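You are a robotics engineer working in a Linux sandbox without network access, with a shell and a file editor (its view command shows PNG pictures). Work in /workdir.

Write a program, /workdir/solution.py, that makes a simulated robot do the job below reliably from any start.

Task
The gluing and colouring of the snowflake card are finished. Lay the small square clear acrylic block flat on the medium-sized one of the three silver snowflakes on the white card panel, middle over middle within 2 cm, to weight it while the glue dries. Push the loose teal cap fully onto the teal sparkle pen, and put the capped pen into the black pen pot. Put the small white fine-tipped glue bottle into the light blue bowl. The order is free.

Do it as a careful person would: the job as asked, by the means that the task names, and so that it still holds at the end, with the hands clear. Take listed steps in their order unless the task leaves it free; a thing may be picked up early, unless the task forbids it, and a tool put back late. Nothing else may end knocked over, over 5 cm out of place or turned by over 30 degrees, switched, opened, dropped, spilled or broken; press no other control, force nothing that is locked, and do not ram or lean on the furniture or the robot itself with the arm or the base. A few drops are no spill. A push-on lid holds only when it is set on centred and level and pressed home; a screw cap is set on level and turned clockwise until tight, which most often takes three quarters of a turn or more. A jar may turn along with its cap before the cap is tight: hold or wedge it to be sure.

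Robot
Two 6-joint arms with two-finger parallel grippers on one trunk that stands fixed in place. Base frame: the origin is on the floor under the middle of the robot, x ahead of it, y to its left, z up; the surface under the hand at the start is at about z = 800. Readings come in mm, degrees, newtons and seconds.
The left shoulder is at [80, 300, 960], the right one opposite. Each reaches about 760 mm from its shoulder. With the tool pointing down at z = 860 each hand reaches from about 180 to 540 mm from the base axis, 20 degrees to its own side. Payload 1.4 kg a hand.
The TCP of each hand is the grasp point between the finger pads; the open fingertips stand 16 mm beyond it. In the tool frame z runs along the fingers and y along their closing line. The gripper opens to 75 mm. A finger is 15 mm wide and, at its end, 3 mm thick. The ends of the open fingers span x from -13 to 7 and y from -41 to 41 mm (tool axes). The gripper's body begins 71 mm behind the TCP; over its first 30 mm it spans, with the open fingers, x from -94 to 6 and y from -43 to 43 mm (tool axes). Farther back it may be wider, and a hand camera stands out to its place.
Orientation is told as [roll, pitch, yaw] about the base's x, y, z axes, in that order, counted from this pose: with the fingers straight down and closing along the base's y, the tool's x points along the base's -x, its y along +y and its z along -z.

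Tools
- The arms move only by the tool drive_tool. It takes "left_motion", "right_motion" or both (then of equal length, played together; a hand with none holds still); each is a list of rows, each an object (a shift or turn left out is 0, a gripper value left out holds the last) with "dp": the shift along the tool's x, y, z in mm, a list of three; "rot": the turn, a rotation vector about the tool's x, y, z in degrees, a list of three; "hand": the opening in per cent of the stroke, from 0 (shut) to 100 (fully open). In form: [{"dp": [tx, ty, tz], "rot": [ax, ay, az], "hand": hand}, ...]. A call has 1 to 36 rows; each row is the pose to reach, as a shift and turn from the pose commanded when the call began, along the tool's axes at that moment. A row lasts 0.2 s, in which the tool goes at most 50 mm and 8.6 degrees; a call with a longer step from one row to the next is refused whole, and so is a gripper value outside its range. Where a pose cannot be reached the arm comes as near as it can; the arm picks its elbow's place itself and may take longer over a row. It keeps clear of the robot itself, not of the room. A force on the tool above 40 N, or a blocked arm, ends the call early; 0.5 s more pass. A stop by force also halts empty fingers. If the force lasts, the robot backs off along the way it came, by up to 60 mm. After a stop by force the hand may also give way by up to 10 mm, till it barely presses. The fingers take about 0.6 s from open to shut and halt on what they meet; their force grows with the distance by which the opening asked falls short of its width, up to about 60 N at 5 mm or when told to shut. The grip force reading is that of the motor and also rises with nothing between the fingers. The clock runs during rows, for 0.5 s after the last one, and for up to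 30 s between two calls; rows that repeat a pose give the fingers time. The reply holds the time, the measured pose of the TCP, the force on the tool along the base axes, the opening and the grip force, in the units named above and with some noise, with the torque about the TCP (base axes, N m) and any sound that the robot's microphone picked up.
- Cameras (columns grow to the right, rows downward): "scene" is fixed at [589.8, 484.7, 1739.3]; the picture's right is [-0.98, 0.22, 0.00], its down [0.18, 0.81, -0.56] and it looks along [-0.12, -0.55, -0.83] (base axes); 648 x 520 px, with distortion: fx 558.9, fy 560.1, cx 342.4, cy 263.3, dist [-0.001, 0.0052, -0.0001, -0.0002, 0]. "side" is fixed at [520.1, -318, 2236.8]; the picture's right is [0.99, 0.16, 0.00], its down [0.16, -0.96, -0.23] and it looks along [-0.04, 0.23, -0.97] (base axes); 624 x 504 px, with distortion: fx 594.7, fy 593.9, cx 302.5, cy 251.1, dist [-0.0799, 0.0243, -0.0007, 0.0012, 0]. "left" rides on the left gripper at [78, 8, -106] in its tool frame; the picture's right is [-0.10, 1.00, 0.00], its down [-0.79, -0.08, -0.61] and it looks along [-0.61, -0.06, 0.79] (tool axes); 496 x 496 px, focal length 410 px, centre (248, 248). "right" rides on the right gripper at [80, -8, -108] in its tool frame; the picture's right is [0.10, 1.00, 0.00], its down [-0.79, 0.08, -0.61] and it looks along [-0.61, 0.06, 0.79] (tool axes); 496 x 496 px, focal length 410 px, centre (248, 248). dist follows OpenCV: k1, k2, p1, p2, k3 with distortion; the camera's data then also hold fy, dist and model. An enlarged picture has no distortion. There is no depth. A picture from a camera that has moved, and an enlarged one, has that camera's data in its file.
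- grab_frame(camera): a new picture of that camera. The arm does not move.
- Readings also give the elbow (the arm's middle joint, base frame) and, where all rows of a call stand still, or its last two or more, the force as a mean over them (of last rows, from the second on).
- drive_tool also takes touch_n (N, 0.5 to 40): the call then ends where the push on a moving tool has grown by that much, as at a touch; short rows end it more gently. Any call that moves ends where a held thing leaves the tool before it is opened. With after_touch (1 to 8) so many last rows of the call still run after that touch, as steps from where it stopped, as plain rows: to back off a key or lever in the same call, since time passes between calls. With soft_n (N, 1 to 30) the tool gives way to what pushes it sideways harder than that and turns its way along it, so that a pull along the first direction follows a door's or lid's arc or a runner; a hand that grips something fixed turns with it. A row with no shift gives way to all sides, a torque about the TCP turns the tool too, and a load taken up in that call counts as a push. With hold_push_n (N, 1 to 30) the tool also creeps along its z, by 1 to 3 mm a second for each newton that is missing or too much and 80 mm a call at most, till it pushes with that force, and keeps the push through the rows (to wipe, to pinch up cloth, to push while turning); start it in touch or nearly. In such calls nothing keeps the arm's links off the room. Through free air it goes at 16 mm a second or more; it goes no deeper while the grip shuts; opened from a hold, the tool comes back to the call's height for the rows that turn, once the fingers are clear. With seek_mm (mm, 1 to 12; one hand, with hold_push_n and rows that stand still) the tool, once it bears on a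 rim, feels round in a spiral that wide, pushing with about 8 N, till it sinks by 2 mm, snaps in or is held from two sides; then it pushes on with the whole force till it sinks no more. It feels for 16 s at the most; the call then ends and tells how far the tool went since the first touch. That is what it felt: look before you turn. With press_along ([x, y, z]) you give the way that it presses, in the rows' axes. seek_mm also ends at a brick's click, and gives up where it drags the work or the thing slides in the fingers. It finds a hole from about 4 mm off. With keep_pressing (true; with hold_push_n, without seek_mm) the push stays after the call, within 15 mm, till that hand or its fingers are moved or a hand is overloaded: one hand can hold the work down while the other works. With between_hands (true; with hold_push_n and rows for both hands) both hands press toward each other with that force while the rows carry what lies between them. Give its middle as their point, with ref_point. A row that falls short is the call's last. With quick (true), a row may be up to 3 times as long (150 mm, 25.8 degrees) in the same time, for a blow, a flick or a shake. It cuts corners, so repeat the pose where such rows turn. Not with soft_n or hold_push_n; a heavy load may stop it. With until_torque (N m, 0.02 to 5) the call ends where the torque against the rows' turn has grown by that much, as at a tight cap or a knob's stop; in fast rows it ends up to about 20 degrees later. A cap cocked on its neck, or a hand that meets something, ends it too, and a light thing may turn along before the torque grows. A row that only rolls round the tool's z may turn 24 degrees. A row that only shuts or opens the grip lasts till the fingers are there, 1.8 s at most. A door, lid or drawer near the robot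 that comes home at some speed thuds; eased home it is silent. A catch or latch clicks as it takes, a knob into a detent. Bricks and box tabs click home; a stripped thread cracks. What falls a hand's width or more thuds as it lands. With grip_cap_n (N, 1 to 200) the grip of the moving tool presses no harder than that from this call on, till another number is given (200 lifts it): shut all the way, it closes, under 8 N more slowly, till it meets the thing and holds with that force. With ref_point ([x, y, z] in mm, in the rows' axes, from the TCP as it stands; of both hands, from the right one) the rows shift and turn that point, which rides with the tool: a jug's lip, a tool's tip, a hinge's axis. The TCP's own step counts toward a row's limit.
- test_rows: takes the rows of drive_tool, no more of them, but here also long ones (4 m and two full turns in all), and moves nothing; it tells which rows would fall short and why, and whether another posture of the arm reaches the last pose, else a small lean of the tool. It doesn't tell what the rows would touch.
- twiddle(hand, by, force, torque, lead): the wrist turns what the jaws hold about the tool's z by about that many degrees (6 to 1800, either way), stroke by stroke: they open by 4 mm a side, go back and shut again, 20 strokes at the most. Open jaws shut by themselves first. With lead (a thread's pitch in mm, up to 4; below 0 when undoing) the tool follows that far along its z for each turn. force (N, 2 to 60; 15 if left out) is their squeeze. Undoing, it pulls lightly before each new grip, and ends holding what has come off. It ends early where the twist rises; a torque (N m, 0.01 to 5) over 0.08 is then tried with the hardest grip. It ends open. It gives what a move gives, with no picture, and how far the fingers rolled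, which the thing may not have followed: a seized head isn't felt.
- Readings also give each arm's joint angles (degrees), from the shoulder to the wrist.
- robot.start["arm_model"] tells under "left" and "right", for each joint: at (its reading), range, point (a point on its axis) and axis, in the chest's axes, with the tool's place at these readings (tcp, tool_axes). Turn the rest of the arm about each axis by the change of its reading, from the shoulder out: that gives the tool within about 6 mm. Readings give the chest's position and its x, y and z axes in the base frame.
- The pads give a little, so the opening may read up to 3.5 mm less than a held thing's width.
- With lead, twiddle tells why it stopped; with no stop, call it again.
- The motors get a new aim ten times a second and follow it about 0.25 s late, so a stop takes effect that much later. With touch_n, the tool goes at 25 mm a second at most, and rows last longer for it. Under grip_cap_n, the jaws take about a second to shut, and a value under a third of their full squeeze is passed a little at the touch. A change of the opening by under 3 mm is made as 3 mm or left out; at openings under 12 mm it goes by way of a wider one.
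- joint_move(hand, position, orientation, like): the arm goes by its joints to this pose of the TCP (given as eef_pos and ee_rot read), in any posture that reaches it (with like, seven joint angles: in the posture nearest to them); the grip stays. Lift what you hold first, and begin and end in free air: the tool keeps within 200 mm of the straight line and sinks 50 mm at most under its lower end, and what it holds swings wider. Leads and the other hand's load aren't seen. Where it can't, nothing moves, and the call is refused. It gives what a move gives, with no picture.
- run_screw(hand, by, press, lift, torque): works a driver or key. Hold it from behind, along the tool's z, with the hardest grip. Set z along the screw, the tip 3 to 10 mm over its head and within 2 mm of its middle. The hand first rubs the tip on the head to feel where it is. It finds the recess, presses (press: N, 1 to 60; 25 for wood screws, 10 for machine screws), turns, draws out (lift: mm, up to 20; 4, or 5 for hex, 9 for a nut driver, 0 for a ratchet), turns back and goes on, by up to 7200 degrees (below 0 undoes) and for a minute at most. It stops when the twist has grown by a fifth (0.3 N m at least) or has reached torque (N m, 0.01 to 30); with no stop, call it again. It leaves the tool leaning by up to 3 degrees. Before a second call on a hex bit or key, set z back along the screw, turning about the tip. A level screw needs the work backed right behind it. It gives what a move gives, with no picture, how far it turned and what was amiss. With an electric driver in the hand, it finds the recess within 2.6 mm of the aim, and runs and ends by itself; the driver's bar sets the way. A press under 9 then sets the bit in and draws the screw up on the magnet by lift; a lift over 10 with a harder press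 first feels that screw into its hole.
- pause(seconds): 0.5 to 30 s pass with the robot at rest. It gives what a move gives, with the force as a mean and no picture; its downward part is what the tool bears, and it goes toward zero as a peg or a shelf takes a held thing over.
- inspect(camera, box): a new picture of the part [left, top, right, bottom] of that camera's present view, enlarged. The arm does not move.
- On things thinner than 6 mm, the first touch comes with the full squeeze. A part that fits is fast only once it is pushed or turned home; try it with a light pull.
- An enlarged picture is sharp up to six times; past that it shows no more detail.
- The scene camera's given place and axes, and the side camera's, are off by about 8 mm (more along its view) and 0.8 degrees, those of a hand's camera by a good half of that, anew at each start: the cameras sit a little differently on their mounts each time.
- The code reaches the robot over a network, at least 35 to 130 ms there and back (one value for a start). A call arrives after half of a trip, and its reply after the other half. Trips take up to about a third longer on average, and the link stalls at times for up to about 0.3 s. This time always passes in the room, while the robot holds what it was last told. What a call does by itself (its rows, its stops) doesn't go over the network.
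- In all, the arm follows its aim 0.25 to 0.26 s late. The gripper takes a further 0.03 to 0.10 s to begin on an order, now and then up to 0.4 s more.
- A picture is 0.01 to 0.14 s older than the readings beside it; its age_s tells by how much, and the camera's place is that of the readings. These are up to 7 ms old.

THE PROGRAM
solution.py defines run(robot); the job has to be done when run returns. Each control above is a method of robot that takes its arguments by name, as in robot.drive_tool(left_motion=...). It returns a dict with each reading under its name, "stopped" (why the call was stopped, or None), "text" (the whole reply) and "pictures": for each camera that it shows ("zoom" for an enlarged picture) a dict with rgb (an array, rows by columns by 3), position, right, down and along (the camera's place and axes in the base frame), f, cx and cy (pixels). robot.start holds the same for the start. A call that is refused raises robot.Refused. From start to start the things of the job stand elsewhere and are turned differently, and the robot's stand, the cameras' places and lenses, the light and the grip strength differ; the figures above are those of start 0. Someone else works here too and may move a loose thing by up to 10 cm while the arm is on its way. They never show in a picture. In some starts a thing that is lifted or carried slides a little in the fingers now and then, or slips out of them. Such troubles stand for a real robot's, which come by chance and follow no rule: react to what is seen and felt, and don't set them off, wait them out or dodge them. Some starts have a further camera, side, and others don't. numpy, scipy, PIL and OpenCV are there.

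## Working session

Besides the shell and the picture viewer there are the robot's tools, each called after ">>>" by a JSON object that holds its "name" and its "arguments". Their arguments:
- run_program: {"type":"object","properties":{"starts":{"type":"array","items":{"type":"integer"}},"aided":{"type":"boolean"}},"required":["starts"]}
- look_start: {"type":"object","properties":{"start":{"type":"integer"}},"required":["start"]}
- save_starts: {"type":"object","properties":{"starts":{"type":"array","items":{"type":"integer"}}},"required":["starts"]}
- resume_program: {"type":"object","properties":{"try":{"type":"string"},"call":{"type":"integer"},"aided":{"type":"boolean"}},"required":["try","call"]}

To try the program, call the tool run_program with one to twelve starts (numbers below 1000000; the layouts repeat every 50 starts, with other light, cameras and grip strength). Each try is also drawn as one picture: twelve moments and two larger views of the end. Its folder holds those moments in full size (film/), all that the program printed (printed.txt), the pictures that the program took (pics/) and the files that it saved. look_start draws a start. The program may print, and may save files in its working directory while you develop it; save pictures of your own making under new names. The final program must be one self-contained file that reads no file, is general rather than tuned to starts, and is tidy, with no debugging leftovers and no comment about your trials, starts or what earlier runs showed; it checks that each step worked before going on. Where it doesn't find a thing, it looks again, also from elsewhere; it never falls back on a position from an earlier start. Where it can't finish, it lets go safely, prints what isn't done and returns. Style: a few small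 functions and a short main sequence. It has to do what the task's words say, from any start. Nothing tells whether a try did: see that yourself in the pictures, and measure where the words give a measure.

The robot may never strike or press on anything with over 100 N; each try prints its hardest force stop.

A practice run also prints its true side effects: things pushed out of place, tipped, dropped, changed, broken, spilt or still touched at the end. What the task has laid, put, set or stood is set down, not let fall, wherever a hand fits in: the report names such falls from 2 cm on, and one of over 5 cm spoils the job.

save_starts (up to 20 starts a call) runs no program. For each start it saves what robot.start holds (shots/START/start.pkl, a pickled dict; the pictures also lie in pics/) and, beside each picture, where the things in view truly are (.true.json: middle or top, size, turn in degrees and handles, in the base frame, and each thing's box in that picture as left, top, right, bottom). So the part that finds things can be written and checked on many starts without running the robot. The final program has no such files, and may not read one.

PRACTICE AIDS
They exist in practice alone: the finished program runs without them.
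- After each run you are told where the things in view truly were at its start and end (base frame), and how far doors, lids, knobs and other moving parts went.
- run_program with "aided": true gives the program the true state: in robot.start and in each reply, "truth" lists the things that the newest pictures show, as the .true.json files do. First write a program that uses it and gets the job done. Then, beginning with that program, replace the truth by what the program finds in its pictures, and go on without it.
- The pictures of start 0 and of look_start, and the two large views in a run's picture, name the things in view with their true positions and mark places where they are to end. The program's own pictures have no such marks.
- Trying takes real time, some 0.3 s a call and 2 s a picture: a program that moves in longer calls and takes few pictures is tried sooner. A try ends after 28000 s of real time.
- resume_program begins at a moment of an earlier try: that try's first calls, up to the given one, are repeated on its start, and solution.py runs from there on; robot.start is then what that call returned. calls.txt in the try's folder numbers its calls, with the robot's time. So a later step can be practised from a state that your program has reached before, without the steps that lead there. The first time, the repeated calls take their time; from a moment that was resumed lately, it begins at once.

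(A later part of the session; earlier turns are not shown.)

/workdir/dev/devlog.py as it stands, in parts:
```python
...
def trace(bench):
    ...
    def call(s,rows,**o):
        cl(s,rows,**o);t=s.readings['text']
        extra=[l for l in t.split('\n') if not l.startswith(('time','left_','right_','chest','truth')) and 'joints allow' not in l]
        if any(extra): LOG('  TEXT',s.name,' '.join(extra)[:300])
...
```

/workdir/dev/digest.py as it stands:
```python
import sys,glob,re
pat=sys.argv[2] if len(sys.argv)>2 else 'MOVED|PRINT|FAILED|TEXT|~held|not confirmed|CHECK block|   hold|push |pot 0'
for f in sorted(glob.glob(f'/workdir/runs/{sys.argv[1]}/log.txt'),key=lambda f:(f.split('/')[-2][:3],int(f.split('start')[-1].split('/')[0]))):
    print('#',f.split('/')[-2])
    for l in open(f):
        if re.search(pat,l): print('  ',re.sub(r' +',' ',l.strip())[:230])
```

>>> {"name": "run_program", "arguments": {"starts": [2,3,10,11,12,13], "aided": true}}

```text
start 2: the program ran to its end; ended at 342 s after 282 calls; force stops 0; side effects: none; picture: runs/026_start2/film.png
truly, at the start (base frame, mm): small acrylic block middle [472.0, -49.0, 805.0], turned 103.0 degrees; medium silver snowflake middle [727.0, 3.0, 804.0], turned -88.0 degrees; teal sparkle pen middle [495.0, 99.0, 806.0], turned -90.0 degrees; pen pot middle [505.0, 321.0, 849.0], turned -76.0 degrees; fine-tip glue bottle middle [575.0, -120.0, 812.0], turned -90.0 degrees; blue sorting bowl middle [576.0, -382.0, 821.0], turned 98.0 degrees; pencil middle [474.0, 329.0, 889.0], turned -14.0 degrees; pen middle [485.0, 300.0, 875.0], turned 44.0 degrees; marker pen middle [503.0, 338.0, 871.0], turned 30.0 degrees; pen middle [511.0, 294.0, 875.0], turned 106.0 degrees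; pen middle [526.0, 340.0, 875.0], turned -140.0 degrees; pencil middle [536.0, 312.0, 889.0], turned 165.0 degrees; silver sparkle pen middle [664.0, -368.0, 806.0], turned 95.0 degrees; glue nozzle middle [615.0, -120.0, 812.0], turned -90.0 degrees; silver pen cap middle [669.0, -424.0, 806.0], turned 95.0 degrees; teal pen cap middle [560.0, 130.0, 820.0], turned -90.0 degrees
truly, at the end (base frame, mm): small acrylic block middle [719.0, 0.0, 809.0], turned 115.0 degrees; medium silver snowflake middle [727.0, 3.0, 804.0], turned -88.0 degrees; teal sparkle pen middle [508.0, 314.0, 873.0], turned -16.0 degrees; pen pot middle [505.0, 321.0, 849.0], turned -76.0 degrees; fine-tip glue bottle middle [576.0, -385.0, 827.0], turned -90.0 degrees; blue sorting bowl middle [576.0, -382.0, 821.0], turned 98.0 degrees; pencil middle [474.0, 329.0, 889.0], turned -14.0 degrees; teal pen cap middle [508.0, 314.0, 929.0], turned -49.0 degrees; pen middle [485.0, 300.0, 875.0], turned 44.0 degrees; marker pen middle [503.0, 338.0, 871.0], turned 31.0 degrees; pen middle [511.0, 294.0, 875.0], turned 106.0 degrees; pen middle [526.0, 340.0, 875.0], turned -140.0 degrees; pencil middle [536.0, 312.0, 889.0], turned 165.0 degrees; glue nozzle middle [614.0, -385.0, 839.0], turned -90.0 degrees

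start 3: the program ran to its end; ended at 332 s after 265 calls; force stops 0; side effects: none; picture: runs/026_start3/film.png
truly, at the start (base frame, mm): small acrylic block middle [481.0, -26.0, 805.0], turned 19.0 degrees; medium silver snowflake middle [727.0, 3.0, 804.0], turned -88.0 degrees; teal sparkle pen middle [495.0, 99.0, 806.0], turned -90.0 degrees; pen pot middle [453.0, 313.0, 849.0], turned 66.0 degrees; fine-tip glue bottle middle [575.0, -120.0, 812.0], turned -90.0 degrees; blue sorting bowl middle [520.0, -359.0, 821.0], turned -27.0 degrees; pen middle [425.0, 311.0, 875.0], turned 2.0 degrees; pencil middle [434.0, 339.0, 889.0], turned -53.0 degrees; marker pen middle [444.0, 299.0, 871.0], turned 172.0 degrees; pen middle [465.0, 338.0, 875.0], turned -112.0 degrees; pencil middle [472.0, 287.0, 889.0], turned 128.0 degrees; pen middle [481.0, 317.0, 875.0], turned -174.0 degrees; silver sparkle pen middle [664.0, -368.0, 806.0], turned 95.0 degrees; glue nozzle middle [615.0, -120.0, 812.0], turned -90.0 degrees; silver pen cap middle [669.0, -424.0, 806.0], turned 95.0 degrees; teal pen cap middle [560.0, 130.0, 820.0], turned -90.0 degrees
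truly, at the end (base frame, mm): small acrylic block middle [722.0, 0.0, 809.0], turned 24.0 degrees; medium silver snowflake middle [728.0, 3.0, 804.0], turned -88.0 degrees; teal sparkle pen middle [459.0, 317.0, 873.0], turned 28.0 degrees; pen pot middle [453.0, 313.0, 849.0], turned 66.0 degrees; fine-tip glue bottle middle [519.0, -359.0, 827.0], turned -91.0 degrees; blue sorting bowl middle [520.0, -359.0, 821.0], turned -27.0 degrees; teal pen cap middle [459.0, 317.0, 929.0], turned -19.0 degrees; pencil middle [434.0, 339.0, 889.0], turned -53.0 degrees; pen middle [425.0, 311.0, 875.0], turned 2.0 degrees; marker pen middle [444.0, 299.0, 871.0], turned 173.0 degrees; pencil middle [472.0, 287.0, 889.0], turned 128.0 degrees; pen middle [465.0, 338.0, 875.0], turned -112.0 degrees; pen middle [481.0, 317.0, 875.0], turned -174.0 degrees; glue nozzle middle [557.0, -360.0, 838.0], turned -91.0 degrees

start 10: the program ran to its end; ended at 537 s after 355 calls; force stops 0; side effects: pen teal on the floor; pen teal was dropped, not set down; picture: runs/026_start10/film.png
truly, at the start (base frame, mm): small acrylic block middle [565.0, -58.0, 805.0], turned 146.0 degrees; medium silver snowflake middle [727.0, 3.0, 804.0], turned -88.0 degrees; teal sparkle pen middle [495.0, 99.0, 806.0], turned -90.0 degrees; pen pot middle [525.0, 237.0, 849.0], turned 120.0 degrees; fine-tip glue bottle middle [575.0, -120.0, 812.0], turned -90.0 degrees; blue sorting bowl middle [470.0, -232.0, 821.0], turned 153.0 degrees; pencil middle [493.0, 237.0, 889.0], turned 1.0 degrees; pen middle [512.0, 262.0, 875.0], turned -58.0 degrees; pen middle [510.0, 213.0, 875.0], turned 56.0 degrees; pen middle [538.0, 262.0, 875.0], turned -120.0 degrees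; marker pen middle [531.0, 222.0, 871.0], turned -134.0 degrees; pencil middle [557.0, 237.0, 889.0], turned -178.0 degrees; silver sparkle pen middle [664.0, -368.0, 806.0], turned 95.0 degrees; glue nozzle middle [615.0, -120.0, 812.0], turned -90.0 degrees; silver pen cap middle [669.0, -424.0, 806.0], turned 95.0 degrees; teal pen cap middle [560.0, 130.0, 820.0], turned -90.0 degrees
truly, at the end (base frame, mm): small acrylic block middle [716.0, -1.0, 809.0], turned -155.0 degrees; medium silver snowflake middle [727.0, 3.0, 804.0], turned -88.0 degrees; teal sparkle pen middle [138.0, -184.0, 6.0], turned 151.0 degrees; pen pot middle [525.0, 237.0, 849.0], turned 120.0 degrees; fine-tip glue bottle middle [469.0, -234.0, 827.0], turned -89.0 degrees; blue sorting bowl middle [470.0, -232.0, 821.0], turned 153.0 degrees; pencil middle [493.0, 237.0, 889.0], turned 1.0 degrees; pen middle [512.0, 262.0, 875.0], turned -58.0 degrees; pen middle [510.0, 213.0, 875.0], turned 56.0 degrees; pen middle [538.0, 262.0, 875.0], turned -120.0 degrees; glue nozzle middle [507.0, -234.0, 839.0], turned -89.0 degrees; marker pen middle [531.0, 222.0, 871.0], turned -134.0 degrees; pencil middle [557.0, 237.0, 889.0], turned -178.0 degrees

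start 11: the program ran to its end; ended at 720 s after 534 calls; force stops 0; side effects: none; picture: runs/026_start11/film.png
truly, at the start (base frame, mm): small acrylic block middle [492.0, 82.0, 805.0], turned -117.0 degrees; medium silver snowflake middle [727.0, 103.0, 804.0], turned -88.0 degrees; teal sparkle pen middle [495.0, 199.0, 806.0], turned -90.0 degrees; pen pot middle [424.0, 323.0, 849.0], turned -99.0 degrees; fine-tip glue bottle middle [575.0, -20.0, 812.0], turned -90.0 degrees; blue sorting bowl middle [455.0, -242.0, 821.0], turned 102.0 degrees; pencil middle [449.0, 303.0, 889.0], turned 142.0 degrees; pen middle [451.0, 332.0, 875.0], turned -163.0 degrees; pen middle [419.0, 295.0, 875.0], turned 83.0 degrees; marker pen middle [429.0, 339.0, 871.0], turned 7.0 degrees; pen middle [398.0, 312.0, 875.0], turned 21.0 degrees; pencil middle [399.0, 343.0, 889.0], turned -37.0 degrees; teal pen cap middle [560.0, 230.0, 820.0], turned -90.0 degrees; large acrylic block middle [655.0, 375.0, 806.0], turned -82.0 degrees; white background card middle [670.0, 500.0, 800.0], turned -94.0 degrees; silver sparkle pen middle [664.0, -268.0, 806.0], turned 95.0 degrees
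truly, at the end (base frame, mm): small acrylic block middle [492.0, 82.0, 805.0], turned -117.0 degrees; medium silver snowflake middle [727.0, 103.0, 804.0], turned -88.0 degrees; teal sparkle pen middle [476.0, -25.0, 806.0], turned -60.0 degrees; pen pot middle [424.0, 323.0, 849.0], turned -99.0 degrees; fine-tip glue bottle middle [455.0, -241.0, 827.0], turned -40.0 degrees; blue sorting bowl middle [455.0, -242.0, 821.0], turned 102.0 degrees; pencil middle [399.0, 343.0, 889.0], turned -37.0 degrees; pen middle [398.0, 312.0, 875.0], turned 21.0 degrees; pen middle [419.0, 295.0, 875.0], turned 83.0 degrees; pencil middle [449.0, 303.0, 889.0], turned 142.0 degrees; marker pen middle [429.0, 339.0, 871.0], turned 7.0 degrees; pen middle [451.0, 332.0, 875.0], turned -163.0 degrees; glue nozzle middle [480.0, -212.0, 839.0], turned -40.0 degrees; teal pen cap middle [560.0, 230.0, 820.0], turned -90.0 degrees

start 12: the program ran to its end; ended at 345 s after 266 calls; force stops 0; side effects: none; picture: runs/026_start12/film.png
truly, at the start (base frame, mm): small acrylic block middle [423.0, -63.0, 805.0], turned -100.0 degrees; medium silver snowflake middle [627.0, 3.0, 804.0], turned -88.0 degrees; teal sparkle pen middle [395.0, 99.0, 806.0], turned -90.0 degrees; pen pot middle [350.0, 259.0, 849.0], turned 78.0 degrees; fine-tip glue bottle middle [475.0, -120.0, 812.0], turned -90.0 degrees; blue sorting bowl middle [442.0, -214.0, 821.0], turned 168.0 degrees; pen middle [377.0, 269.0, 875.0], turned -162.0 degrees; pen middle [357.0, 286.0, 875.0], turned -100.0 degrees; pencil middle [374.0, 238.0, 889.0], turned 140.0 degrees; pencil middle [326.0, 280.0, 889.0], turned -41.0 degrees; marker pen middle [345.0, 243.0, 871.0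], turned -175.0 degrees; pen middle [323.0, 251.0, 875.0], turned 14.0 degrees; large acrylic block middle [555.0, 275.0, 806.0], turned -82.0 degrees; teal pen cap middle [460.0, 130.0, 820.0], turned -90.0 degrees; silver sparkle pen middle [564.0, -368.0, 806.0], turned 95.0 degrees; white background card middle [570.0, 400.0, 800.0], turned -94.0 degrees
truly, at the end (base frame, mm): small acrylic block middle [628.0, 2.0, 809.0], turned -28.0 degrees; medium silver snowflake middle [626.0, 3.0, 804.0], turned -88.0 degrees; teal sparkle pen middle [350.0, 289.0, 873.0], turned -59.0 degrees; pen pot middle [350.0, 259.0, 849.0], turned 78.0 degrees; fine-tip glue bottle middle [372.0, -225.0, 827.0], turned -24.0 degrees; blue sorting bowl middle [373.0, -225.0, 821.0], turned 170.0 degrees; teal pen cap middle [350.0, 289.0, 929.0], turned -118.0 degrees; pencil middle [326.0, 280.0, 889.0], turned -41.0 degrees; pen middle [323.0, 251.0, 875.0], turned 14.0 degrees; pencil middle [350.0, 244.0, 875.0], turned 103.0 degrees; marker pen middle [339.0, 241.0, 872.0], turned 20.0 degrees; pen middle [364.0, 242.0, 871.0], turned 80.0 degrees; pen middle [364.0, 255.0, 865.0], turned 123.0 degrees; glue nozzle middle [385.0, -189.0, 839.0], turned -24.0 degrees; silver sparkle pen middle [564.0, -368.0, 806.0], turned 95.0 degrees; large acrylic block middle [555.0, 275.0, 806.0], turned -82.0 degrees

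start 13: the program ran to its end; ended at 326 s after 259 calls; force stops 0; side effects: none; picture: runs/026_start13/film.png
truly, at the start (base frame, mm): small acrylic block middle [413.0, 16.0, 805.0], turned 103.0 degrees; medium silver snowflake middle [677.0, 53.0, 804.0], turned -88.0 degrees; teal sparkle pen middle [445.0, 149.0, 806.0], turned -90.0 degrees; pen pot middle [465.0, 303.0, 849.0], turned -109.0 degrees; fine-tip glue bottle middle [525.0, -70.0, 812.0], turned -90.0 degrees; blue sorting bowl middle [375.0, -249.0, 821.0], turned -54.0 degrees; pen middle [437.0, 296.0, 875.0], turned 11.0 degrees; pencil middle [444.0, 327.0, 889.0], turned -47.0 degrees; pen middle [455.0, 277.0, 875.0], turned 73.0 degrees; marker pen middle [472.0, 318.0, 871.0], turned -3.0 degrees; pencil middle [486.0, 279.0, 889.0], turned 132.0 degrees; pen middle [493.0, 308.0, 875.0], turned -173.0 degrees; silver sparkle pen middle [614.0, -318.0, 806.0], turned 95.0 degrees; teal pen cap middle [510.0, 180.0, 820.0], turned -90.0 degrees; silver pen cap middle [619.0, -374.0, 806.0], turned 95.0 degrees; gold sparkle pen middle [651.0, -322.0, 806.0], turned 98.0 degrees
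truly, at the end (base frame, mm): small acrylic block middle [679.0, 52.0, 809.0], turned 67.0 degrees; medium silver snowflake middle [676.0, 53.0, 804.0], turned -88.0 degrees; teal sparkle pen middle [464.0, 300.0, 873.0], turned 1.0 degrees; pen pot middle [465.0, 303.0, 849.0], turned -109.0 degrees; fine-tip glue bottle middle [375.0, -248.0, 828.0], turned -32.0 degrees; blue sorting bowl middle [375.0, -249.0, 821.0], turned -54.0 degrees; teal pen cap middle [464.0, 300.0, 929.0], turned -130.0 degrees; pencil middle [444.0, 327.0, 889.0], turned -47.0 degrees; pen middle [437.0, 296.0, 875.0], turned 11.0 degrees; pen middle [455.0, 277.0, 875.0], turned 73.0 degrees; pencil middle [486.0, 279.0, 889.0], turned 132.0 degrees; marker pen middle [472.0, 318.0, 871.0], turned -2.0 degrees; glue nozzle middle [395.0, -216.0, 839.0], turned -32.0 degrees; pen middle [493.0, 308.0, 875.0], turned -173.0 degrees; large acrylic block middle [605.0, 325.0, 806.0], turned -82.0 degrees; silver sparkle pen middle [614.0, -318.0, 806.0], turned 95.0 degrees
```

```bash
cd /workdir && python3 dev/digest.py '026_*' 'MOVED|PRINT|CRASH|TEXT|~held|CHECK|   hold|push |pot |creep|flake ' | cut -c1-250
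```

```text
# 026_start2
   pen pot 0.5 [ 4. -0.5] 0
   CHECK glue right True
   creep 18 69/0.7 68/3.5 65/0.6 62/1.4 58/0.6 53/7.3 51/1.4 46/1.3 42/0.4 37/0.6 34/0.5 29/1.0 24/3.4 22/3.0 20/2.7 17/2.5 15/2.1 9/1.6 ang [0.8 0.3]
   push 15.0 ['stopped', 'text', 'time', 'chest position', 'chest axes', 'truth', 'pictures', 'arm_model', 'heard']
   hold pen [0.45, 0.52] [ 2. -2.8 1.8 0. -0.2 0.2]
   pot 5 est butt [ 2. -9.6 137.4] true butt [ 3. -12. 138.6] mid [ 3. -12. 208.]
   pot 13 est butt [ 0.4 -4.4 8.9] true butt [ 2. -7. 11.9] mid [ 2. -7. 80.]
   CHECK pot teal [0. 4.] [491. 358.]
   == put_pen_in_pot 308s [-14. -23. 101. 70. 81. -9.] [-15. -26. 102. 68. 80. -13.]
   flake [0. 0. 0.] 0.144
   CHECK block 0.4 seen [-6.9 -1.9 5. ] true [-8. -3. 5.]
   == lay_block_on_flake 342s [-14. -23. 101. 70. 81. -9.] [-17. -27. 103. 67. 78. -13.]
   342s PRINT Done.
# 026_start3
   pen pot 0.61 [1. 0.] 0
   CHECK glue right True
   creep 17 70/3.4 68/1.0 64/1.6 62/2.5 58/0.5 54/1.0 50/2.5 45/0.4 41/0.8 37/0.6 32/0.5 28/1.3 24/1.1 19/0.8 14/2.7 12/1.6 8/0.5 ang [1.7 2.5]
   push 15.0 ['stopped', 'text', 'time', 'chest position', 'chest axes', 'truth', 'pictures', 'arm_model', 'heard']
   hold pen [0.46, 0.55] [ 2.8 -3.2 -0.6 0. 1.4 -0.6]
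   pot 5 est butt [ 5.6 5.6 132.5] true butt [ 7. 6. 130.6] mid [ 7. 6. 200.]
   pot 13 est butt [ 4.2 3.6 10.8] true butt [ 6.2 4. 11.9] mid [ 5. 4. 80.]
   CHECK pot teal [6. 0.] [321. 373.]
   == put_pen_in_pot 296s [-16. -25. 102. 68. 79. -8.] [-15. -29. 103. 67. 81. -14.]
   flake [0. 0. 0.] 0.152
   CHECK block 0.53 seen [-5.3 -2. 5. ] true [-6. -3. 5.]
   == lay_block_on_flake 332s [-16. -25. 102. 68. 79. -9.] [-15. -29. 103. 67. 81. -14.]
   332s PRINT Done.
# 026_start10
   pen pot 0.51 [ 1.5 -0.5] 0
   CHECK glue right True
   178s PRINT Setback: the pen had to be moved first.
   hold pen [0.01, 0.03] [-1.9 -3.5 -6.6 0. 3.8 -2.9]
   280s PRINT Setback: the pen is not seen in the right hand.
   hold pen [0.01, 0.03] [ -1. -3.6 -11.8 0. 2.8 -2.6]
   315s PRINT Setback: the pen is not seen in the right hand.
   TEXT right stops so far: 1 stopped in row 8 (right hand): the arm was blocked; the commanded pose is now the measured one
   TEXT left stops so far: 1
   TEXT right stops so far: 1
   TEXT right stops so far: 1
   TEXT left stops so far: 1
   TEXT left stops so far: 1
   TEXT left stops so far: 1
   TEXT left stops so far: 1
   TEXT left stops so far: 1
   TEXT left stops so far: 1
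   TEXT left stops so far: 1
   TEXT left stops so far: 1
   TEXT left stops so far: 1
   TEXT left stops so far: 1
   TEXT left stops so far: 1
   TEXT left stops so far: 1
   TEXT left stops so far: 1
   TEXT left stops so far: 1
   TEXT left stops so far: 1
   TEXT right stops so far: 1
   TEXT right stops so far: 1
   TEXT right stops so far: 1
   TEXT right stops so far: 1
   TEXT right stops so far: 1
   TEXT right stops so far: 1
   hold pen [0.01, 0.06] [ 2.4 -2.5 15.8 0. 9.1 -5.1]
   TEXT right stops so far: 1
   410s PRINT Setback: the pen is not seen in the right hand.
   TEXT left stops so far: 1
   TEXT left stops so far: 1
   TEXT right stops so far: 1
   TEXT right stops so far: 1
   TEXT left stops so far: 1
   TEXT left stops so far: 1
   TEXT right stops so far: 1
   TEXT right stops so far: 1
   TEXT right stops so far: 1
   TEXT right stops so far: 1
   TEXT right stops so far: 1
   TEXT right stops so far: 1
   hold pen [0.01, 0.02] [ 2.1 -1.9 13.1 0. 9. -5. ]
   TEXT right stops so far: 1
   448s PRINT Setback: the pen is not seen in the right hand.
   TEXT left stops so far: 1
   TEXT left stops so far: 1
   TEXT right stops so far: 1
   TEXT left stops so far: 1
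   TEXT left stops so far: 1
   TEXT left stops so far: 1
   TEXT left stops so far: 1
   TEXT left stops so far: 1
   TEXT left stops so far: 1
   TEXT left stops so far: 1
   TEXT left stops so far: 1
   TEXT left stops so far: 1
   TEXT left stops so far: 1
   TEXT right stops so far: 1
   TEXT right stops so far: 1
   TEXT right stops so far: 1
   TEXT right stops so far: 1
   TEXT right stops so far: 1
   TEXT right stops so far: 2 stopped in row 4 (right hand): the arm was blocked; the commanded pose is now the measured one
   TEXT left stops so far: 2
   TEXT right stops so far: 2
   TEXT right stops so far: 2
   flake [0. 0. 0.] 0.103
   TEXT right heard: thud, thud, thud stops so far: 2
   TEXT right stops so far: 2
   TEXT right stops so far: 2
   ~held teal sparkle pen right off in tool by [ 807.8 -334.7 378.2] right 509.1
   TEXT right stops so far: 2
   TEXT right stops so far: 2
   TEXT right stops so far: 2
   TEXT right stops so far: 2
   TEXT right stops so far: 2
   TEXT right stops so far: 2
   TEXT right stops so far: 2
   TEXT right stops so far: 2
   TEXT right stops so far: 2
   TEXT right stops so far: 2
   TEXT right stops so far: 2
   TEXT right stops so far: 2
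   TEXT right stops so far: 2
   TEXT right stops so far: 2
   TEXT right stops so far: 2
   TEXT right stops so far: 2
   TEXT right stops so far: 2
   TEXT right stops so far: 2
   TEXT right stops so far: 2
   CHECK block 0.33 seen [-9. -7.5 5. ] true [-11. -4. 5.]
   == lay_block_on_flake 537s [-13. -25. 102. 69. 82. -13.] [-14. -28. 104. 67. 83. -12.]
   537s PRINT Not done: the pen is not capped and in the pot.
# 026_start11
   TEXT left left hand out of reach, approached as far as the arm can: row 3 (row 3: joint 4 at its end (1 is at the shoulder); short by 32.0 mm and 0.0 degrees)
   TEXT left stops so far: 1 stopped in row 11 (left hand): the arm was blocked; the commanded pose is now the measured one
   52s PRINT Setback: left hand: stopped in row 11 (left hand): the arm was blocked; the commanded pose is now the measured one.
   TEXT left stops so far: 1
   TEXT right stops so far: 1
   TEXT left stops so far: 1
   TEXT left stops so far: 1
   TEXT left stops so far: 1
   TEXT right stops so far: 1
   TEXT left stops so far: 1
   TEXT right stops so far: 1
   TEXT left stops so far: 1
   TEXT left stops so far: 1
   TEXT left stops so far: 1
   TEXT left stops so far: 1
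   TEXT left stops so far: 1
   TEXT left stops so far: 1
   TEXT left stops so far: 1
   TEXT left stops so far: 1
   TEXT left stops so far: 1
   TEXT left stops so far: 1
   TEXT left stops so far: 1
   TEXT left stops so far: 2 stopped in row 11 (left hand): the arm was blocked; the commanded pose is now the measured one
   106s PRINT Setback: left hand: stopped in row 11 (left hand): the arm was blocked; the commanded pose is now the measured one.
   TEXT left stops so far: 2
   TEXT right stops so far: 2
   TEXT left stops so far: 2
   TEXT left stops so far: 2
   TEXT left stops so far: 2
   TEXT right stops so far: 2
   TEXT left stops so far: 2
   TEXT right stops so far: 2
   TEXT left stops so far: 2
   TEXT right stops so far: 2
   TEXT left stops so far: 2
   TEXT left stops so far: 2
   TEXT left stops so far: 2
   TEXT left stops so far: 2
   TEXT left stops so far: 2
   TEXT left stops so far: 2
   TEXT left stops so far: 2
   TEXT left stops so far: 2
   TEXT left stops so far: 3 stopped in row 6 (left hand): the arm was blocked; the commanded pose is now the measured one
   150s PRINT Setback: left hand: stopped in row 6 (left hand): the arm was blocked; the commanded pose is now the measured one.
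   TEXT left stops so far: 3
   TEXT right stops so far: 3
   TEXT left stops so far: 3
   TEXT left stops so far: 3
   TEXT left stops so far: 3
   TEXT right stops so far: 3
   TEXT left stops so far: 3
   TEXT right stops so far: 3
   TEXT left stops so far: 3
   TEXT left stops so far: 3
   TEXT left stops so far: 3
   TEXT left stops so far: 3
   TEXT left stops so far: 3
   TEXT left stops so far: 3
   TEXT left stops so far: 3
   TEXT left stops so far: 4 stopped in row 6 (left hand): the arm was blocked; the commanded pose is now the measured one
   191s PRINT Setback: left hand: stopped in row 6 (left hand): the arm was blocked; the commanded pose is now the measured one.
   TEXT left stops so far: 4
   TEXT right stops so far: 4
   TEXT left stops so far: 4
   TEXT left stops so far: 4
   TEXT left stops so far: 4
   TEXT right stops so far: 4
   TEXT left stops so far: 4
   TEXT right stops so far: 4
   TEXT left stops so far: 4
   TEXT right stops so far: 4
   TEXT left stops so far: 4
   TEXT left stops so far: 4
   TEXT left stops so far: 4
   TEXT left stops so far: 4
   TEXT left stops so far: 4
   TEXT left stops so far: 4
   TEXT left stops so far: 4
   TEXT left stops so far: 4
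   TEXT left stops so far: 4
   TEXT left stops so far: 4
   TEXT left stops so far: 4
   TEXT left stops so far: 4
   TEXT left stops so far: 4
   TEXT left stops so far: 4
   TEXT left stops so far: 5 stopped in row 11 (left hand): the arm was blocked; the commanded pose is now the measured one
   253s PRINT Setback: left hand: stopped in row 11 (left hand): the arm was blocked; the commanded pose is now the measured one.
   TEXT left stops so far: 5
   TEXT right stops so far: 5
   TEXT left stops so far: 5
   TEXT left stops so far: 5
   TEXT left stops so far: 5
   TEXT right stops so far: 5
   TEXT left stops so far: 5
   TEXT left stops so far: 5
   TEXT right stops so far: 5
   TEXT left stops so far: 5
   TEXT left stops so far: 5
   TEXT left stops so far: 5
   TEXT left stops so far: 5
   TEXT left stops so far: 5
   TEXT left stops so far: 5
   TEXT left stops so far: 6 stopped in row 6 (left hand): the arm was blocked; the commanded pose is now the measured one
   293s PRINT Setback: left hand: stopped in row 6 (left hand): the arm was blocked; the commanded pose is now the measured one.
   TEXT left stops so far: 6
   TEXT right stops so far: 6
   TEXT left stops so far: 6
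   TEXT left stops so far: 6
   TEXT left stops so far: 6
   TEXT right stops so far: 6
   TEXT left stops so far: 6
   TEXT right stops so far: 6
   TEXT left stops so far: 6
   TEXT left stops so far: 6
   TEXT left stops so far: 6
   TEXT left stops so far: 6
   TEXT left stops so far: 6
   TEXT left stops so far: 6
   TEXT left stops so far: 6
   TEXT left stops so far: 6
   TEXT left stops so far: 6
   TEXT left stops so far: 6
   TEXT left stops so far: 6
   TEXT left stops so far: 6
   TEXT left stops so far: 6
   TEXT left stops so far: 6
   TEXT left stops so far: 6
   TEXT left stops so far: 6
   TEXT left stops so far: 6
   TEXT left stops so far: 6
   TEXT left stops so far: 6
   TEXT left stops so far: 6
   TEXT left stops so far: 6
   TEXT left stops so far: 6
   TEXT right stops so far: 6
   TEXT right stops so far: 6
   TEXT right stops so far: 6
   TEXT right stops so far: 6
   TEXT right stops so far: 6
   TEXT right stops so far: 6
   TEXT right stops so far: 6
   TEXT right stops so far: 6
   TEXT right stops so far: 6
   TEXT right stops so far: 6
   TEXT right stops so far: 6
   TEXT right stops so far: 6
   TEXT right stops so far: 6
   TEXT right stops so far: 6
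   TEXT right stops so far: 6
   TEXT right stops so far: 6
   TEXT right stops so far: 6
   TEXT right stops so far: 6
   pen pot 0.6 [ 6.5 -0.5] 0
   TEXT right stops so far: 6
   TEXT right stops so far: 6
   TEXT right stops so far: 6
   TEXT right stops so far: 6
   TEXT right stops so far: 6
   TEXT right stops so far: 6
   TEXT right stops so far: 6
   TEXT right stops so far: 6
   TEXT right stops so far: 6
   TEXT right stops so far: 6
   TEXT right stops so far: 6
   TEXT right stops so far: 6
   TEXT right stops so far: 6
   TEXT right stops so far: 6
   TEXT right stops so far: 6
   TEXT right stops so far: 6
   TEXT right stops so far: 6
   TEXT right stops so far: 6
   TEXT right stops so far: 6
   TEXT right stops so far: 6
   TEXT right stops so far: 6
   CHECK glue right True
   TEXT right stops so far: 6
   TEXT right stops so far: 6
   TEXT right stops so far: 6
   TEXT right stops so far: 6
   TEXT right stops so far: 6
   TEXT right stops so far: 6
   TEXT right stops so far: 6
   TEXT right stops so far: 6
   TEXT right stops so far: 6
   TEXT right stops so far: 6
   TEXT right stops so far: 6
   TEXT right stops so far: 6
   TEXT right stops so far: 6
   TEXT right stops so far: 6
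   TEXT right stops so far: 6
   TEXT right stops so far: 6
   TEXT right stops so far: 6
   TEXT right stops so far: 6
   TEXT right stops so far: 6
   TEXT right stops so far: 6
   TEXT right stops so far: 6
   TEXT right stops so far: 6
   TEXT right stops so far: 6
   507s PRINT Setback: the pen had to be moved first.
   TEXT left stops so far: 6
   TEXT right stops so far: 6
   TEXT left stops so far: 6
   TEXT left stops so far: 6
   TEXT left stops so far: 6
   TEXT left stops so far: 6
   TEXT left stops so far: 6
   TEXT left stops so far: 6
   TEXT left stops so far: 6
   TEXT left stops so far: 6
   TEXT left stops so far: 6
   TEXT left stops so far: 6
   TEXT left stops so far: 6
   TEXT left stops so far: 6
   TEXT left stops so far: 6
   TEXT left stops so far: 6
   TEXT left stops so far: 6
   TEXT left stops so far: 6
   TEXT left stops so far: 6
   TEXT left stops so far: 6
   TEXT left stops so far: 6
   TEXT left stops so far: 6
   TEXT left stops so far: 6
   TEXT left stops so far: 6
   TEXT left stops so far: 6
   TEXT left stops so far: 6
   TEXT left stops so far: 6
   TEXT left stops so far: 6
   551s PRINT Setback: the pen had to be moved first.
   TEXT left stops so far: 6
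   TEXT right stops so far: 6
   TEXT left stops so far: 6
   TEXT right stops so far: 6
   TEXT right stops so far: 6
   TEXT right stops so far: 6
   TEXT right stops so far: 6
   TEXT right stops so far: 6
   TEXT right stops so far: 6
   TEXT right stops so far: 6
   TEXT right stops so far: 6
   TEXT right stops so far: 6
   TEXT right stops so far: 6
   TEXT right stops so far: 6
   TEXT right stops so far: 6
   TEXT right stops so far: 6
   TEXT right stops so far: 6
   TEXT right stops so far: 6
   TEXT right stops so far: 6
   TEXT right stops so far: 6
   TEXT right stops so far: 6
   TEXT right stops so far: 6
   TEXT right stops so far: 6
   TEXT right stops so far: 6
   TEXT right stops so far: 6
   TEXT right stops so far: 6
   TEXT right stops so far: 6
   594s PRINT Setback: the pen had to be moved first.
   TEXT left stops so far: 6
   TEXT right stops so far: 6
   TEXT right stops so far: 6
   TEXT right stops so far: 6
   TEXT right stops so far: 6
   TEXT right stops so far: 6
   TEXT right stops so far: 6
   TEXT right stops so far: 6
   TEXT right stops so far: 6
   TEXT right stops so far: 6
   TEXT right stops so far: 6
   TEXT right stops so far: 6
   TEXT right stops so far: 6
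   TEXT right stops so far: 6
   TEXT right stops so far: 6
   TEXT right stops so far: 6
   TEXT right stops so far: 6
   TEXT right stops so far: 6
   TEXT right stops so far: 6
   TEXT right stops so far: 6
   TEXT right stops so far: 6
   TEXT right stops so far: 6
   TEXT right stops so far: 6
   633s PRINT Setback: the pen had to be moved first.
   TEXT left stops so far: 6
   TEXT right stops so far: 6
   TEXT left stops so far: 6
   TEXT right stops so far: 6
   flake [0. 0. 0.] 0.144
   TEXT left stops so far: 6
   TEXT left stops so far: 6
   TEXT left stops so far: 6
   651s PRINT Setback: the block is no longer where it was seen.
   TEXT left stops so far: 6
   TEXT right stops so far: 6
   TEXT left stops so far: 6
   TEXT left stops so far: 6
   TEXT left stops so far: 6
   flake [0. 0. 0.] 0.144
   TEXT left stops so far: 6
   TEXT left stops so far: 6
   TEXT left stops so far: 6
   670s PRINT Setback: the block is no longer where it was seen.
   TEXT left stops so far: 6
   TEXT right stops so far: 6
   TEXT left stops so far: 6
   TEXT left stops so far: 6
   TEXT left stops so far: 6
   TEXT left stops so far: 6
   TEXT right stops so far: 6
   flake [0. 0. 0.] 0.144
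   TEXT left stops so far: 6
   TEXT left stops so far: 6
   TEXT left stops so far: 6
   692s PRINT Setback: the block is no longer where it was seen.
   TEXT left stops so far: 6
   TEXT right stops so far: 6
   TEXT left stops so far: 6
   flake [0. 0. 0.] 0.144
   TEXT left stops so far: 6
   TEXT left stops so far: 6
   707s PRINT Setback: the block is no longer where it was seen.
   TEXT left stops so far: 6
   TEXT right stops so far: 6
   TEXT left stops so far: 6
   TEXT left stops so far: 6
   TEXT left stops so far: 6
   TEXT left stops so far: 6
   TEXT right stops so far: 6
   720s PRINT Not done: the pen is not capped and in the pot; the block is not on the snowflake.
# 026_start12
   ~MOVED blue sorting bowl [ 442. -214. 821.] -> [ 373. -225. 821.] yaw 170.0 tilt 0 between 79s and 82s
   pen pot 0.57 [3.5 2. ] 0
   CHECK glue right True
   ~held teal sparkle pen left off in tool by [-8.4 -1. -2. ] left 180.9
   creep 20 67/3.0 67/4.3 65/3.5 63/4.0 61/2.2 57/3.7 55/1.5 54/4.1 52/2.5 48/0.7 45/1.6 40/2.7 37/0.7 31/1.1 27/3.2 25/0.7 21/1.2 16/1.2 11/0.3 6/0.3 ang [0.4 0.7]
   push 15.0 ['stopped', 'text', 'time', 'chest position', 'chest axes', 'truth', 'pictures', 'arm_model', 'heard']
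   ~held teal sparkle pen left off in tool by [ 4.6 0.2 -2. ] scene 280.2
   hold pen [0.38, 0.64] [ 3.2 -6.9 -1. 0. 0.9 -0. ]
   pot 5 est butt [ -1.9 0.4 135.6] true butt [ -6.2 30. 139.9] mid [ -5. 30. 208.]
   ~held teal sparkle pen left off in tool by [-3.3 -1.5 -0.9] scene 301.4
   ~MOVED marker pen [344. 243. 871.] -> [339. 241. 872.] yaw 19.0 tilt 86 between 292s and 301s
   pot 13 est butt [3.2 0.4 8.7] true butt [ 0. 30. 11.6] mid [ 0. 30. 81.]
   CHECK pot teal [0. 0.] [504. 311.]
   == put_pen_in_pot 307s [-11. -25. 101. 70. 85. -11.] [-15. -25. 102. 69. 79. -12.]
   flake [0. 0. 0.] 0.153
   CHECK block 0.48 seen [1.4 0.4 5. ] true [ 2. -1. 5.]
   == lay_block_on_flake 345s [-12. -25. 101. 70. 84. -12.] [-15. -25. 102. 69. 79. -12.]
   345s PRINT Done.
# 026_start13
   pen pot 0.25 [0.5 0.5] 0
   CHECK glue right True
   creep 16 70/3.1 67/2.1 64/1.7 60/2.0 56/2.0 49/3.1 45/2.1 42/1.0 39/0.8 33/0.8 29/1.0 24/2.3 21/1.0 16/2.3 12/1.0 9/1.0 ang [-1.3 2.9]
   push 15.0 ['stopped', 'text', 'time', 'chest position', 'chest axes', 'truth', 'pictures', 'arm_model', 'heard']
   hold pen [0.32, 0.59] [ 3.2 -5.8 -1.2 0. 2.3 2.2]
   pot 5 est butt [ -3.1 -7.1 134.6] true butt [ -2. -7.2 134.6] mid [ -2. -6. 204.]
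   pot 13 est butt [-1.8 -3.1 10.4] true butt [-1.2 -3.2 11.9] mid [ 0. -2. 80.]
   CHECK pot teal [8. 4.] [280. 202.]
   == put_pen_in_pot 289s [-14. -26. 102. 69. 81. -10.] [-12. -22. 102. 70. 83. -12.]
   flake [0. 0. 0.] 0.15
   CHECK block 0.52 seen [ 1.2 -0.3 5. ] true [ 3. -1. 5.]
   == lay_block_on_flake 325s [-14. -26. 102. 69. 81. -11.] [-12. -23. 102. 70. 83. -12.]
   325s PRINT Done.
```

```bash
cd /workdir && sed -i "s/and 'joints allow' not in l\]/and 'joints allow' not in l and 'stops so far' not in l]/" dev/devlog.py && sed -i "s/if re.search(pat,l):/if re.search(pat,l) and not re.search(r'TEXT \\\\w+ stops so far: \\\\d+\$',l.strip()):/" dev/digest.py && grep -v 'stops so far: .$' runs/026_start10/log.txt | sed -n '14,48p' | cut -c1-200; echo; grep -v 'stops so far: .$' runs/026_start11/log.txt | grep -v 'Setback: left' | sed -n '1,42p' | cut -c1-180; echo; grep -n 'pot' runs/026_start12/log.txt | cut -c1-200
```

```text
  pen 0.51 [1.2 1. ] 90
  glue bottle 0.33 [-1.2  0.8] 0
  block 0.49 [2.1 1. ] 56
  cap 0.49 [1.7 0.5] 0
  fixed ('scene', array([10.1, -1.1, -2.7,  1. , -0.1,  0.6])) ('side', array([-0.4,  0.8,  1.8,  0.5, -0.3,  0.2]))
96s inspect scene bowl@[ 471.2 -232.5  841. ]/0:0.76 -> bowl@[ 471.2 -232.5  841. ]/0:0.76 cpu0.1
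96s inspect scene glue bottle@[ 573.8 -119.2  812. ]/0:0.33 -> glue bottle@[ 573.8 -119.2  812. ]/0:0.32 cpu0.3
96s best_grasp glue bottle@[ 573.8 -119.2  812. ]/0:0.32 -> right h0 p65 a0 cpu0.0
  confirm glue bottle 0.44 [-1.5  0.   0. ]
  grip right 23.8 8.5 [ 568.7 -120.6  816.9] [-3.4, -1.9, 3.6]
127s lift glue bottle@[ 573.8 -119.2  812. ]/0:0.32 right h0 p65 a0 -> right cpu0.3
  confirm bowl 0.42 [-4.5 -2.   0. ]
CHECK glue right True
== put_glue_in_bowl 140s [-13. -25. 103.  69.  83. -11.] [-12. -26. 102.  68.  85. -10.]
140s inspect scene pen@[496.2 100.  805.5]/90:0.51 -> pen@[496.2 100.  805.5]/90:0.51 cpu0.4
140s best_grasp pen@[496.2 100.  805.5]/90:0.51 ->  cpu0.0
140s best_grasp pen@[496.2 100.  805.5]/90:0.51 -> right h0 p50 a0.0 cpu0.5
  confirm pen 0.5 [-1.   8.5  0. ]
  grip right 10.4 28.3 [496.  102.5 819.3] [-9.0, -5.6, 1.6]
160s lift pen@[496.2 100.  805.5]/90:0.51 right h0 p50 a0.0 -> right cpu0.4
178s inspect scene pen@[467.4  -2.  805.5]/15:0.54 -> pen@[467.4  -2.  805.5]/15:0.58 cpu0.5
178s inspect scene pen@[467.5  -2.  805.5]/14:0.49 -> pen@[467.3  -1.5 805.5]/15:0.58 cpu0.5
== set_down 178s [-13. -25. 103.  69.  83. -11.] [-13. -27. 102.  68.  84. -11.]
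178s PRINT Setback: the pen had to be moved first.
187s inspect scene pen@[467.3  -1.5 805.5]/15:0.58 -> pen@[467.3  -1.5 805.5]/15:0.57 cpu0.5
187s best_grasp pen@[467.3  -1.5 805.5]/15:0.57 -> left h0 p70 a10 cpu0.0
  confirm pen 0.63 [-1.5 -0.4  0. ]
  grip left 10.4 29.2 [472.4   0.5 817.6] [5.4, -3.7, 2.5]
204s lift pen@[467.3  -1.5 805.5]/15:0.57 left h0 p70 a10 -> left cpu0.4
  grip right 10.4 54.8 [ 439.2  -65.3 1030.1] [0.8, -0.5, 0.0]
== pass_pen 239s [-13. -25. 102.  69.  82. -13.] [ 15.  11.  59.  74. 100.  11.]
239s inspect scene cap@[561.7 130.5 820. ]/0:0.49 -> cap@[561.7 130.5 820. ]/0:0.49 cpu0.0
239s best_grasp cap@[561.7 130.5 820. ]/0:0.49 -> left h30 p56 a0 cpu0.2
  confirm cap 0.53 [-0.5  1.5  0. ]
  grip left 12.3 29.9 [557.4 128.9 840.1] [-2.6, 0.7, 1.2]

  TEXT left left hand out of reach, approached as far as the arm can: row 3 (row 3: joint 4 at its end (1 is at the shoulder); short by 32.0 mm and 0.0 degrees)
10s inspect scene pen pot@[435.5 333.  898. ]/0:0.61 -> pen pot@[435.5 333.  898. ]/0:0.60 cpu0.1
  TEXT left stops so far: 1 stopped in row 11 (left hand): the arm was blocked; the commanded pose is now the measured one
66s inspect scene pen pot@[435.5 333.  898. ]/0:0.60 -> pen pot@[435.5 333.  898. ]/0:0.59 cpu0.1
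  TEXT left stops so far: 2 stopped in row 11 (left hand): the arm was blocked; the commanded pose is now the measured one
123s inspect scene pen pot@[435.5 333.  898. ]/0:0.59 -> pen pot@[435.5 333.  898. ]/0:0.60 cpu0.1
  TEXT left stops so far: 3 stopped in row 6 (left hand): the arm was blocked; the commanded pose is now the measured one
165s inspect scene pen pot@[435.5 333.  898. ]/0:0.60 -> pen pot@[435.5 333.  898. ]/0:0.60 cpu0.1
  TEXT left stops so far: 4 stopped in row 6 (left hand): the arm was blocked; the commanded pose is now the measured one
210s inspect scene pen pot@[435.5 333.  898. ]/0:0.60 -> pen pot@[435.5 333.  898. ]/0:0.60 cpu0.1
  TEXT left stops so far: 5 stopped in row 11 (left hand): the arm was blocked; the commanded pose is now the measured one
268s inspect scene pen pot@[435.5 333.  898. ]/0:0.60 -> pen pot@[435.5 333.  898. ]/0:0.60 cpu0.1
  TEXT left stops so far: 6 stopped in row 6 (left hand): the arm was blocked; the commanded pose is now the measured one
309s inspect scene pen pot@[435.5 333.  898. ]/0:0.60 -> pen pot@[435.5 333.  898. ]/0:0.60 cpu0.1
425s inspect scene pen pot@[435.5 333.  898. ]/0:0.60 -> pen pot@[430.5 322.5 898. ]/0:0.60 cpu0.1
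425s inspect scene bowl@[ 458.2 -242.5  841. ]/0:0.80 -> bowl@[ 457.2 -243.   841. ]/0:0.80 cpu0.0
425s inspect scene bowl@[ 457.7 -243.   841. ]/0:0.80 -> bowl@[ 457.2 -243.   841. ]/0:0.80 cpu0.0
425s inspect scene pen@[500.2 199.  805.5]/90:0.48 -> pen@[500.2 199.  805.5]/90:0.54 cpu0.4
425s inspect scene glue bottle@[576.2 -20.5 812. ]/-1:0.34 -> glue bottle@[575.7 -20.5 812. ]/-0:0.36 cpu0.2
425s inspect scene block@[500.8  80.5 805. ]/62:0.32 -> block@[499.6  80.  805. ]/62:0.45 cpu0.1
425s inspect scene block@[660.2 136.5 805. ]/0:0.32 -> block@[658.7 138.  805. ]/-0:0.37 cpu0.1
425s inspect scene block@[ 529.7 -251.   805. ]/0:0.23 -> block@[ 525.9 -246.   805. ]/78:0.22 cpu0.1
425s inspect scene cap@[566.2 229.  820. ]/0:0.38 -> cap@[565.7 229.  820. ]/0:0.45 cpu0.0
== get_ready 425s [-13. -25. 102.  69.  82. -11.] [-13. -25. 102.  69.  83. -11.]
  pen pot 0.6 [ 6.5 -0.5] 0
  bowl 0.8 [ 2.2 -1. ] 0
  pen 0.54 [5.2 0. ] 90
  glue bottle 0.36 [ 0.7 -0.5] 0
  block 0.45 [ 7.6 -2. ] 62
  cap 0.45 [ 5.7 -1. ] 0
  fixed ('scene', array([-9.7,  9.2, -2.2,  0.7, -0.2,  0.1])) ('side', array([-3.4, -0.6,  3.4, -0.1, -0.1,  0.3]))
425s inspect scene bowl@[ 457.2 -243.   841. ]/0:0.80 -> bowl@[ 457.2 -243.   841. ]/0:0.81 cpu0.0
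425s inspect scene glue bottle@[575.7 -20.5 812. ]/-0:0.36 -> glue bottle@[575.7 -20.5 812. ]/-1:0.34 cpu0.2
425s best_grasp glue bottle@[575.7 -20.5 812. ]/-1:0.34 -> right h0 p55 a0 cpu0.0
  confirm glue bottle 0.37 [-2.5 -1.   0. ]
  grip right 23.6 15.8 [568.7 -20.9 818.9] [5.2, 4.2, 1.3]
457s lift glue bottle@[575.7 -20.5 812. ]/-1:0.34 right h0 p55 a0 -> right cpu0.3
  confirm bowl 0.25 [-2. -3.  0.]
CHECK glue right True
== put_glue_in_bowl 472s [-14. -25. 102.  69.  82. -11.] [-14. -26. 102.  69.  82. -11.]
472s inspect scene pen@[500.2 199.  805.5]/90:0.54 -> pen@[500.2 199.  805.5]/90:0.54 cpu0.4
472s best_grasp pen@[500.2 199.  805.5]/90:0.54 ->  cpu0.0

1:9s inspect scene pen pot@[355.5 249.5 898. ]/0:0.57 -> pen pot@[356.5 249.5 898. ]/0:0.57 cpu0.1
2:9s inspect scene pen pot@[355.5 249.5 898. ]/0:0.56 -> pen pot@[356.5 249.5 898. ]/0:0.56 cpu0.1
4:106s inspect scene pen pot@[356.5 249.5 898. ]/0:0.57 -> pen pot@[353.5 261.  898. ]/0:0.57 cpu0.1
12:  pen pot 0.57 [3.5 2. ] 0
45:280s inspect scene pen pot@[353.5 261.  898. ]/0:0.57 -> pen pot@[345. 290. 898.]/0:0.14 cpu0.1
47:  pot 5 est butt [ -1.9   0.4 135.6] true butt [ -6.2  30.  139.9] mid [ -5.  30. 208.]
50:  pot 13 est butt [3.2 0.4 8.7] true butt [ 0.  30.  11.6] mid [ 0. 30. 81.]
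51:CHECK pot teal [0. 0.] [504. 311.]
52:== put_pen_in_pot 307s [-11. -25. 101.  70.  85. -11.] [-15. -25. 102.  69.  79. -12.]
```

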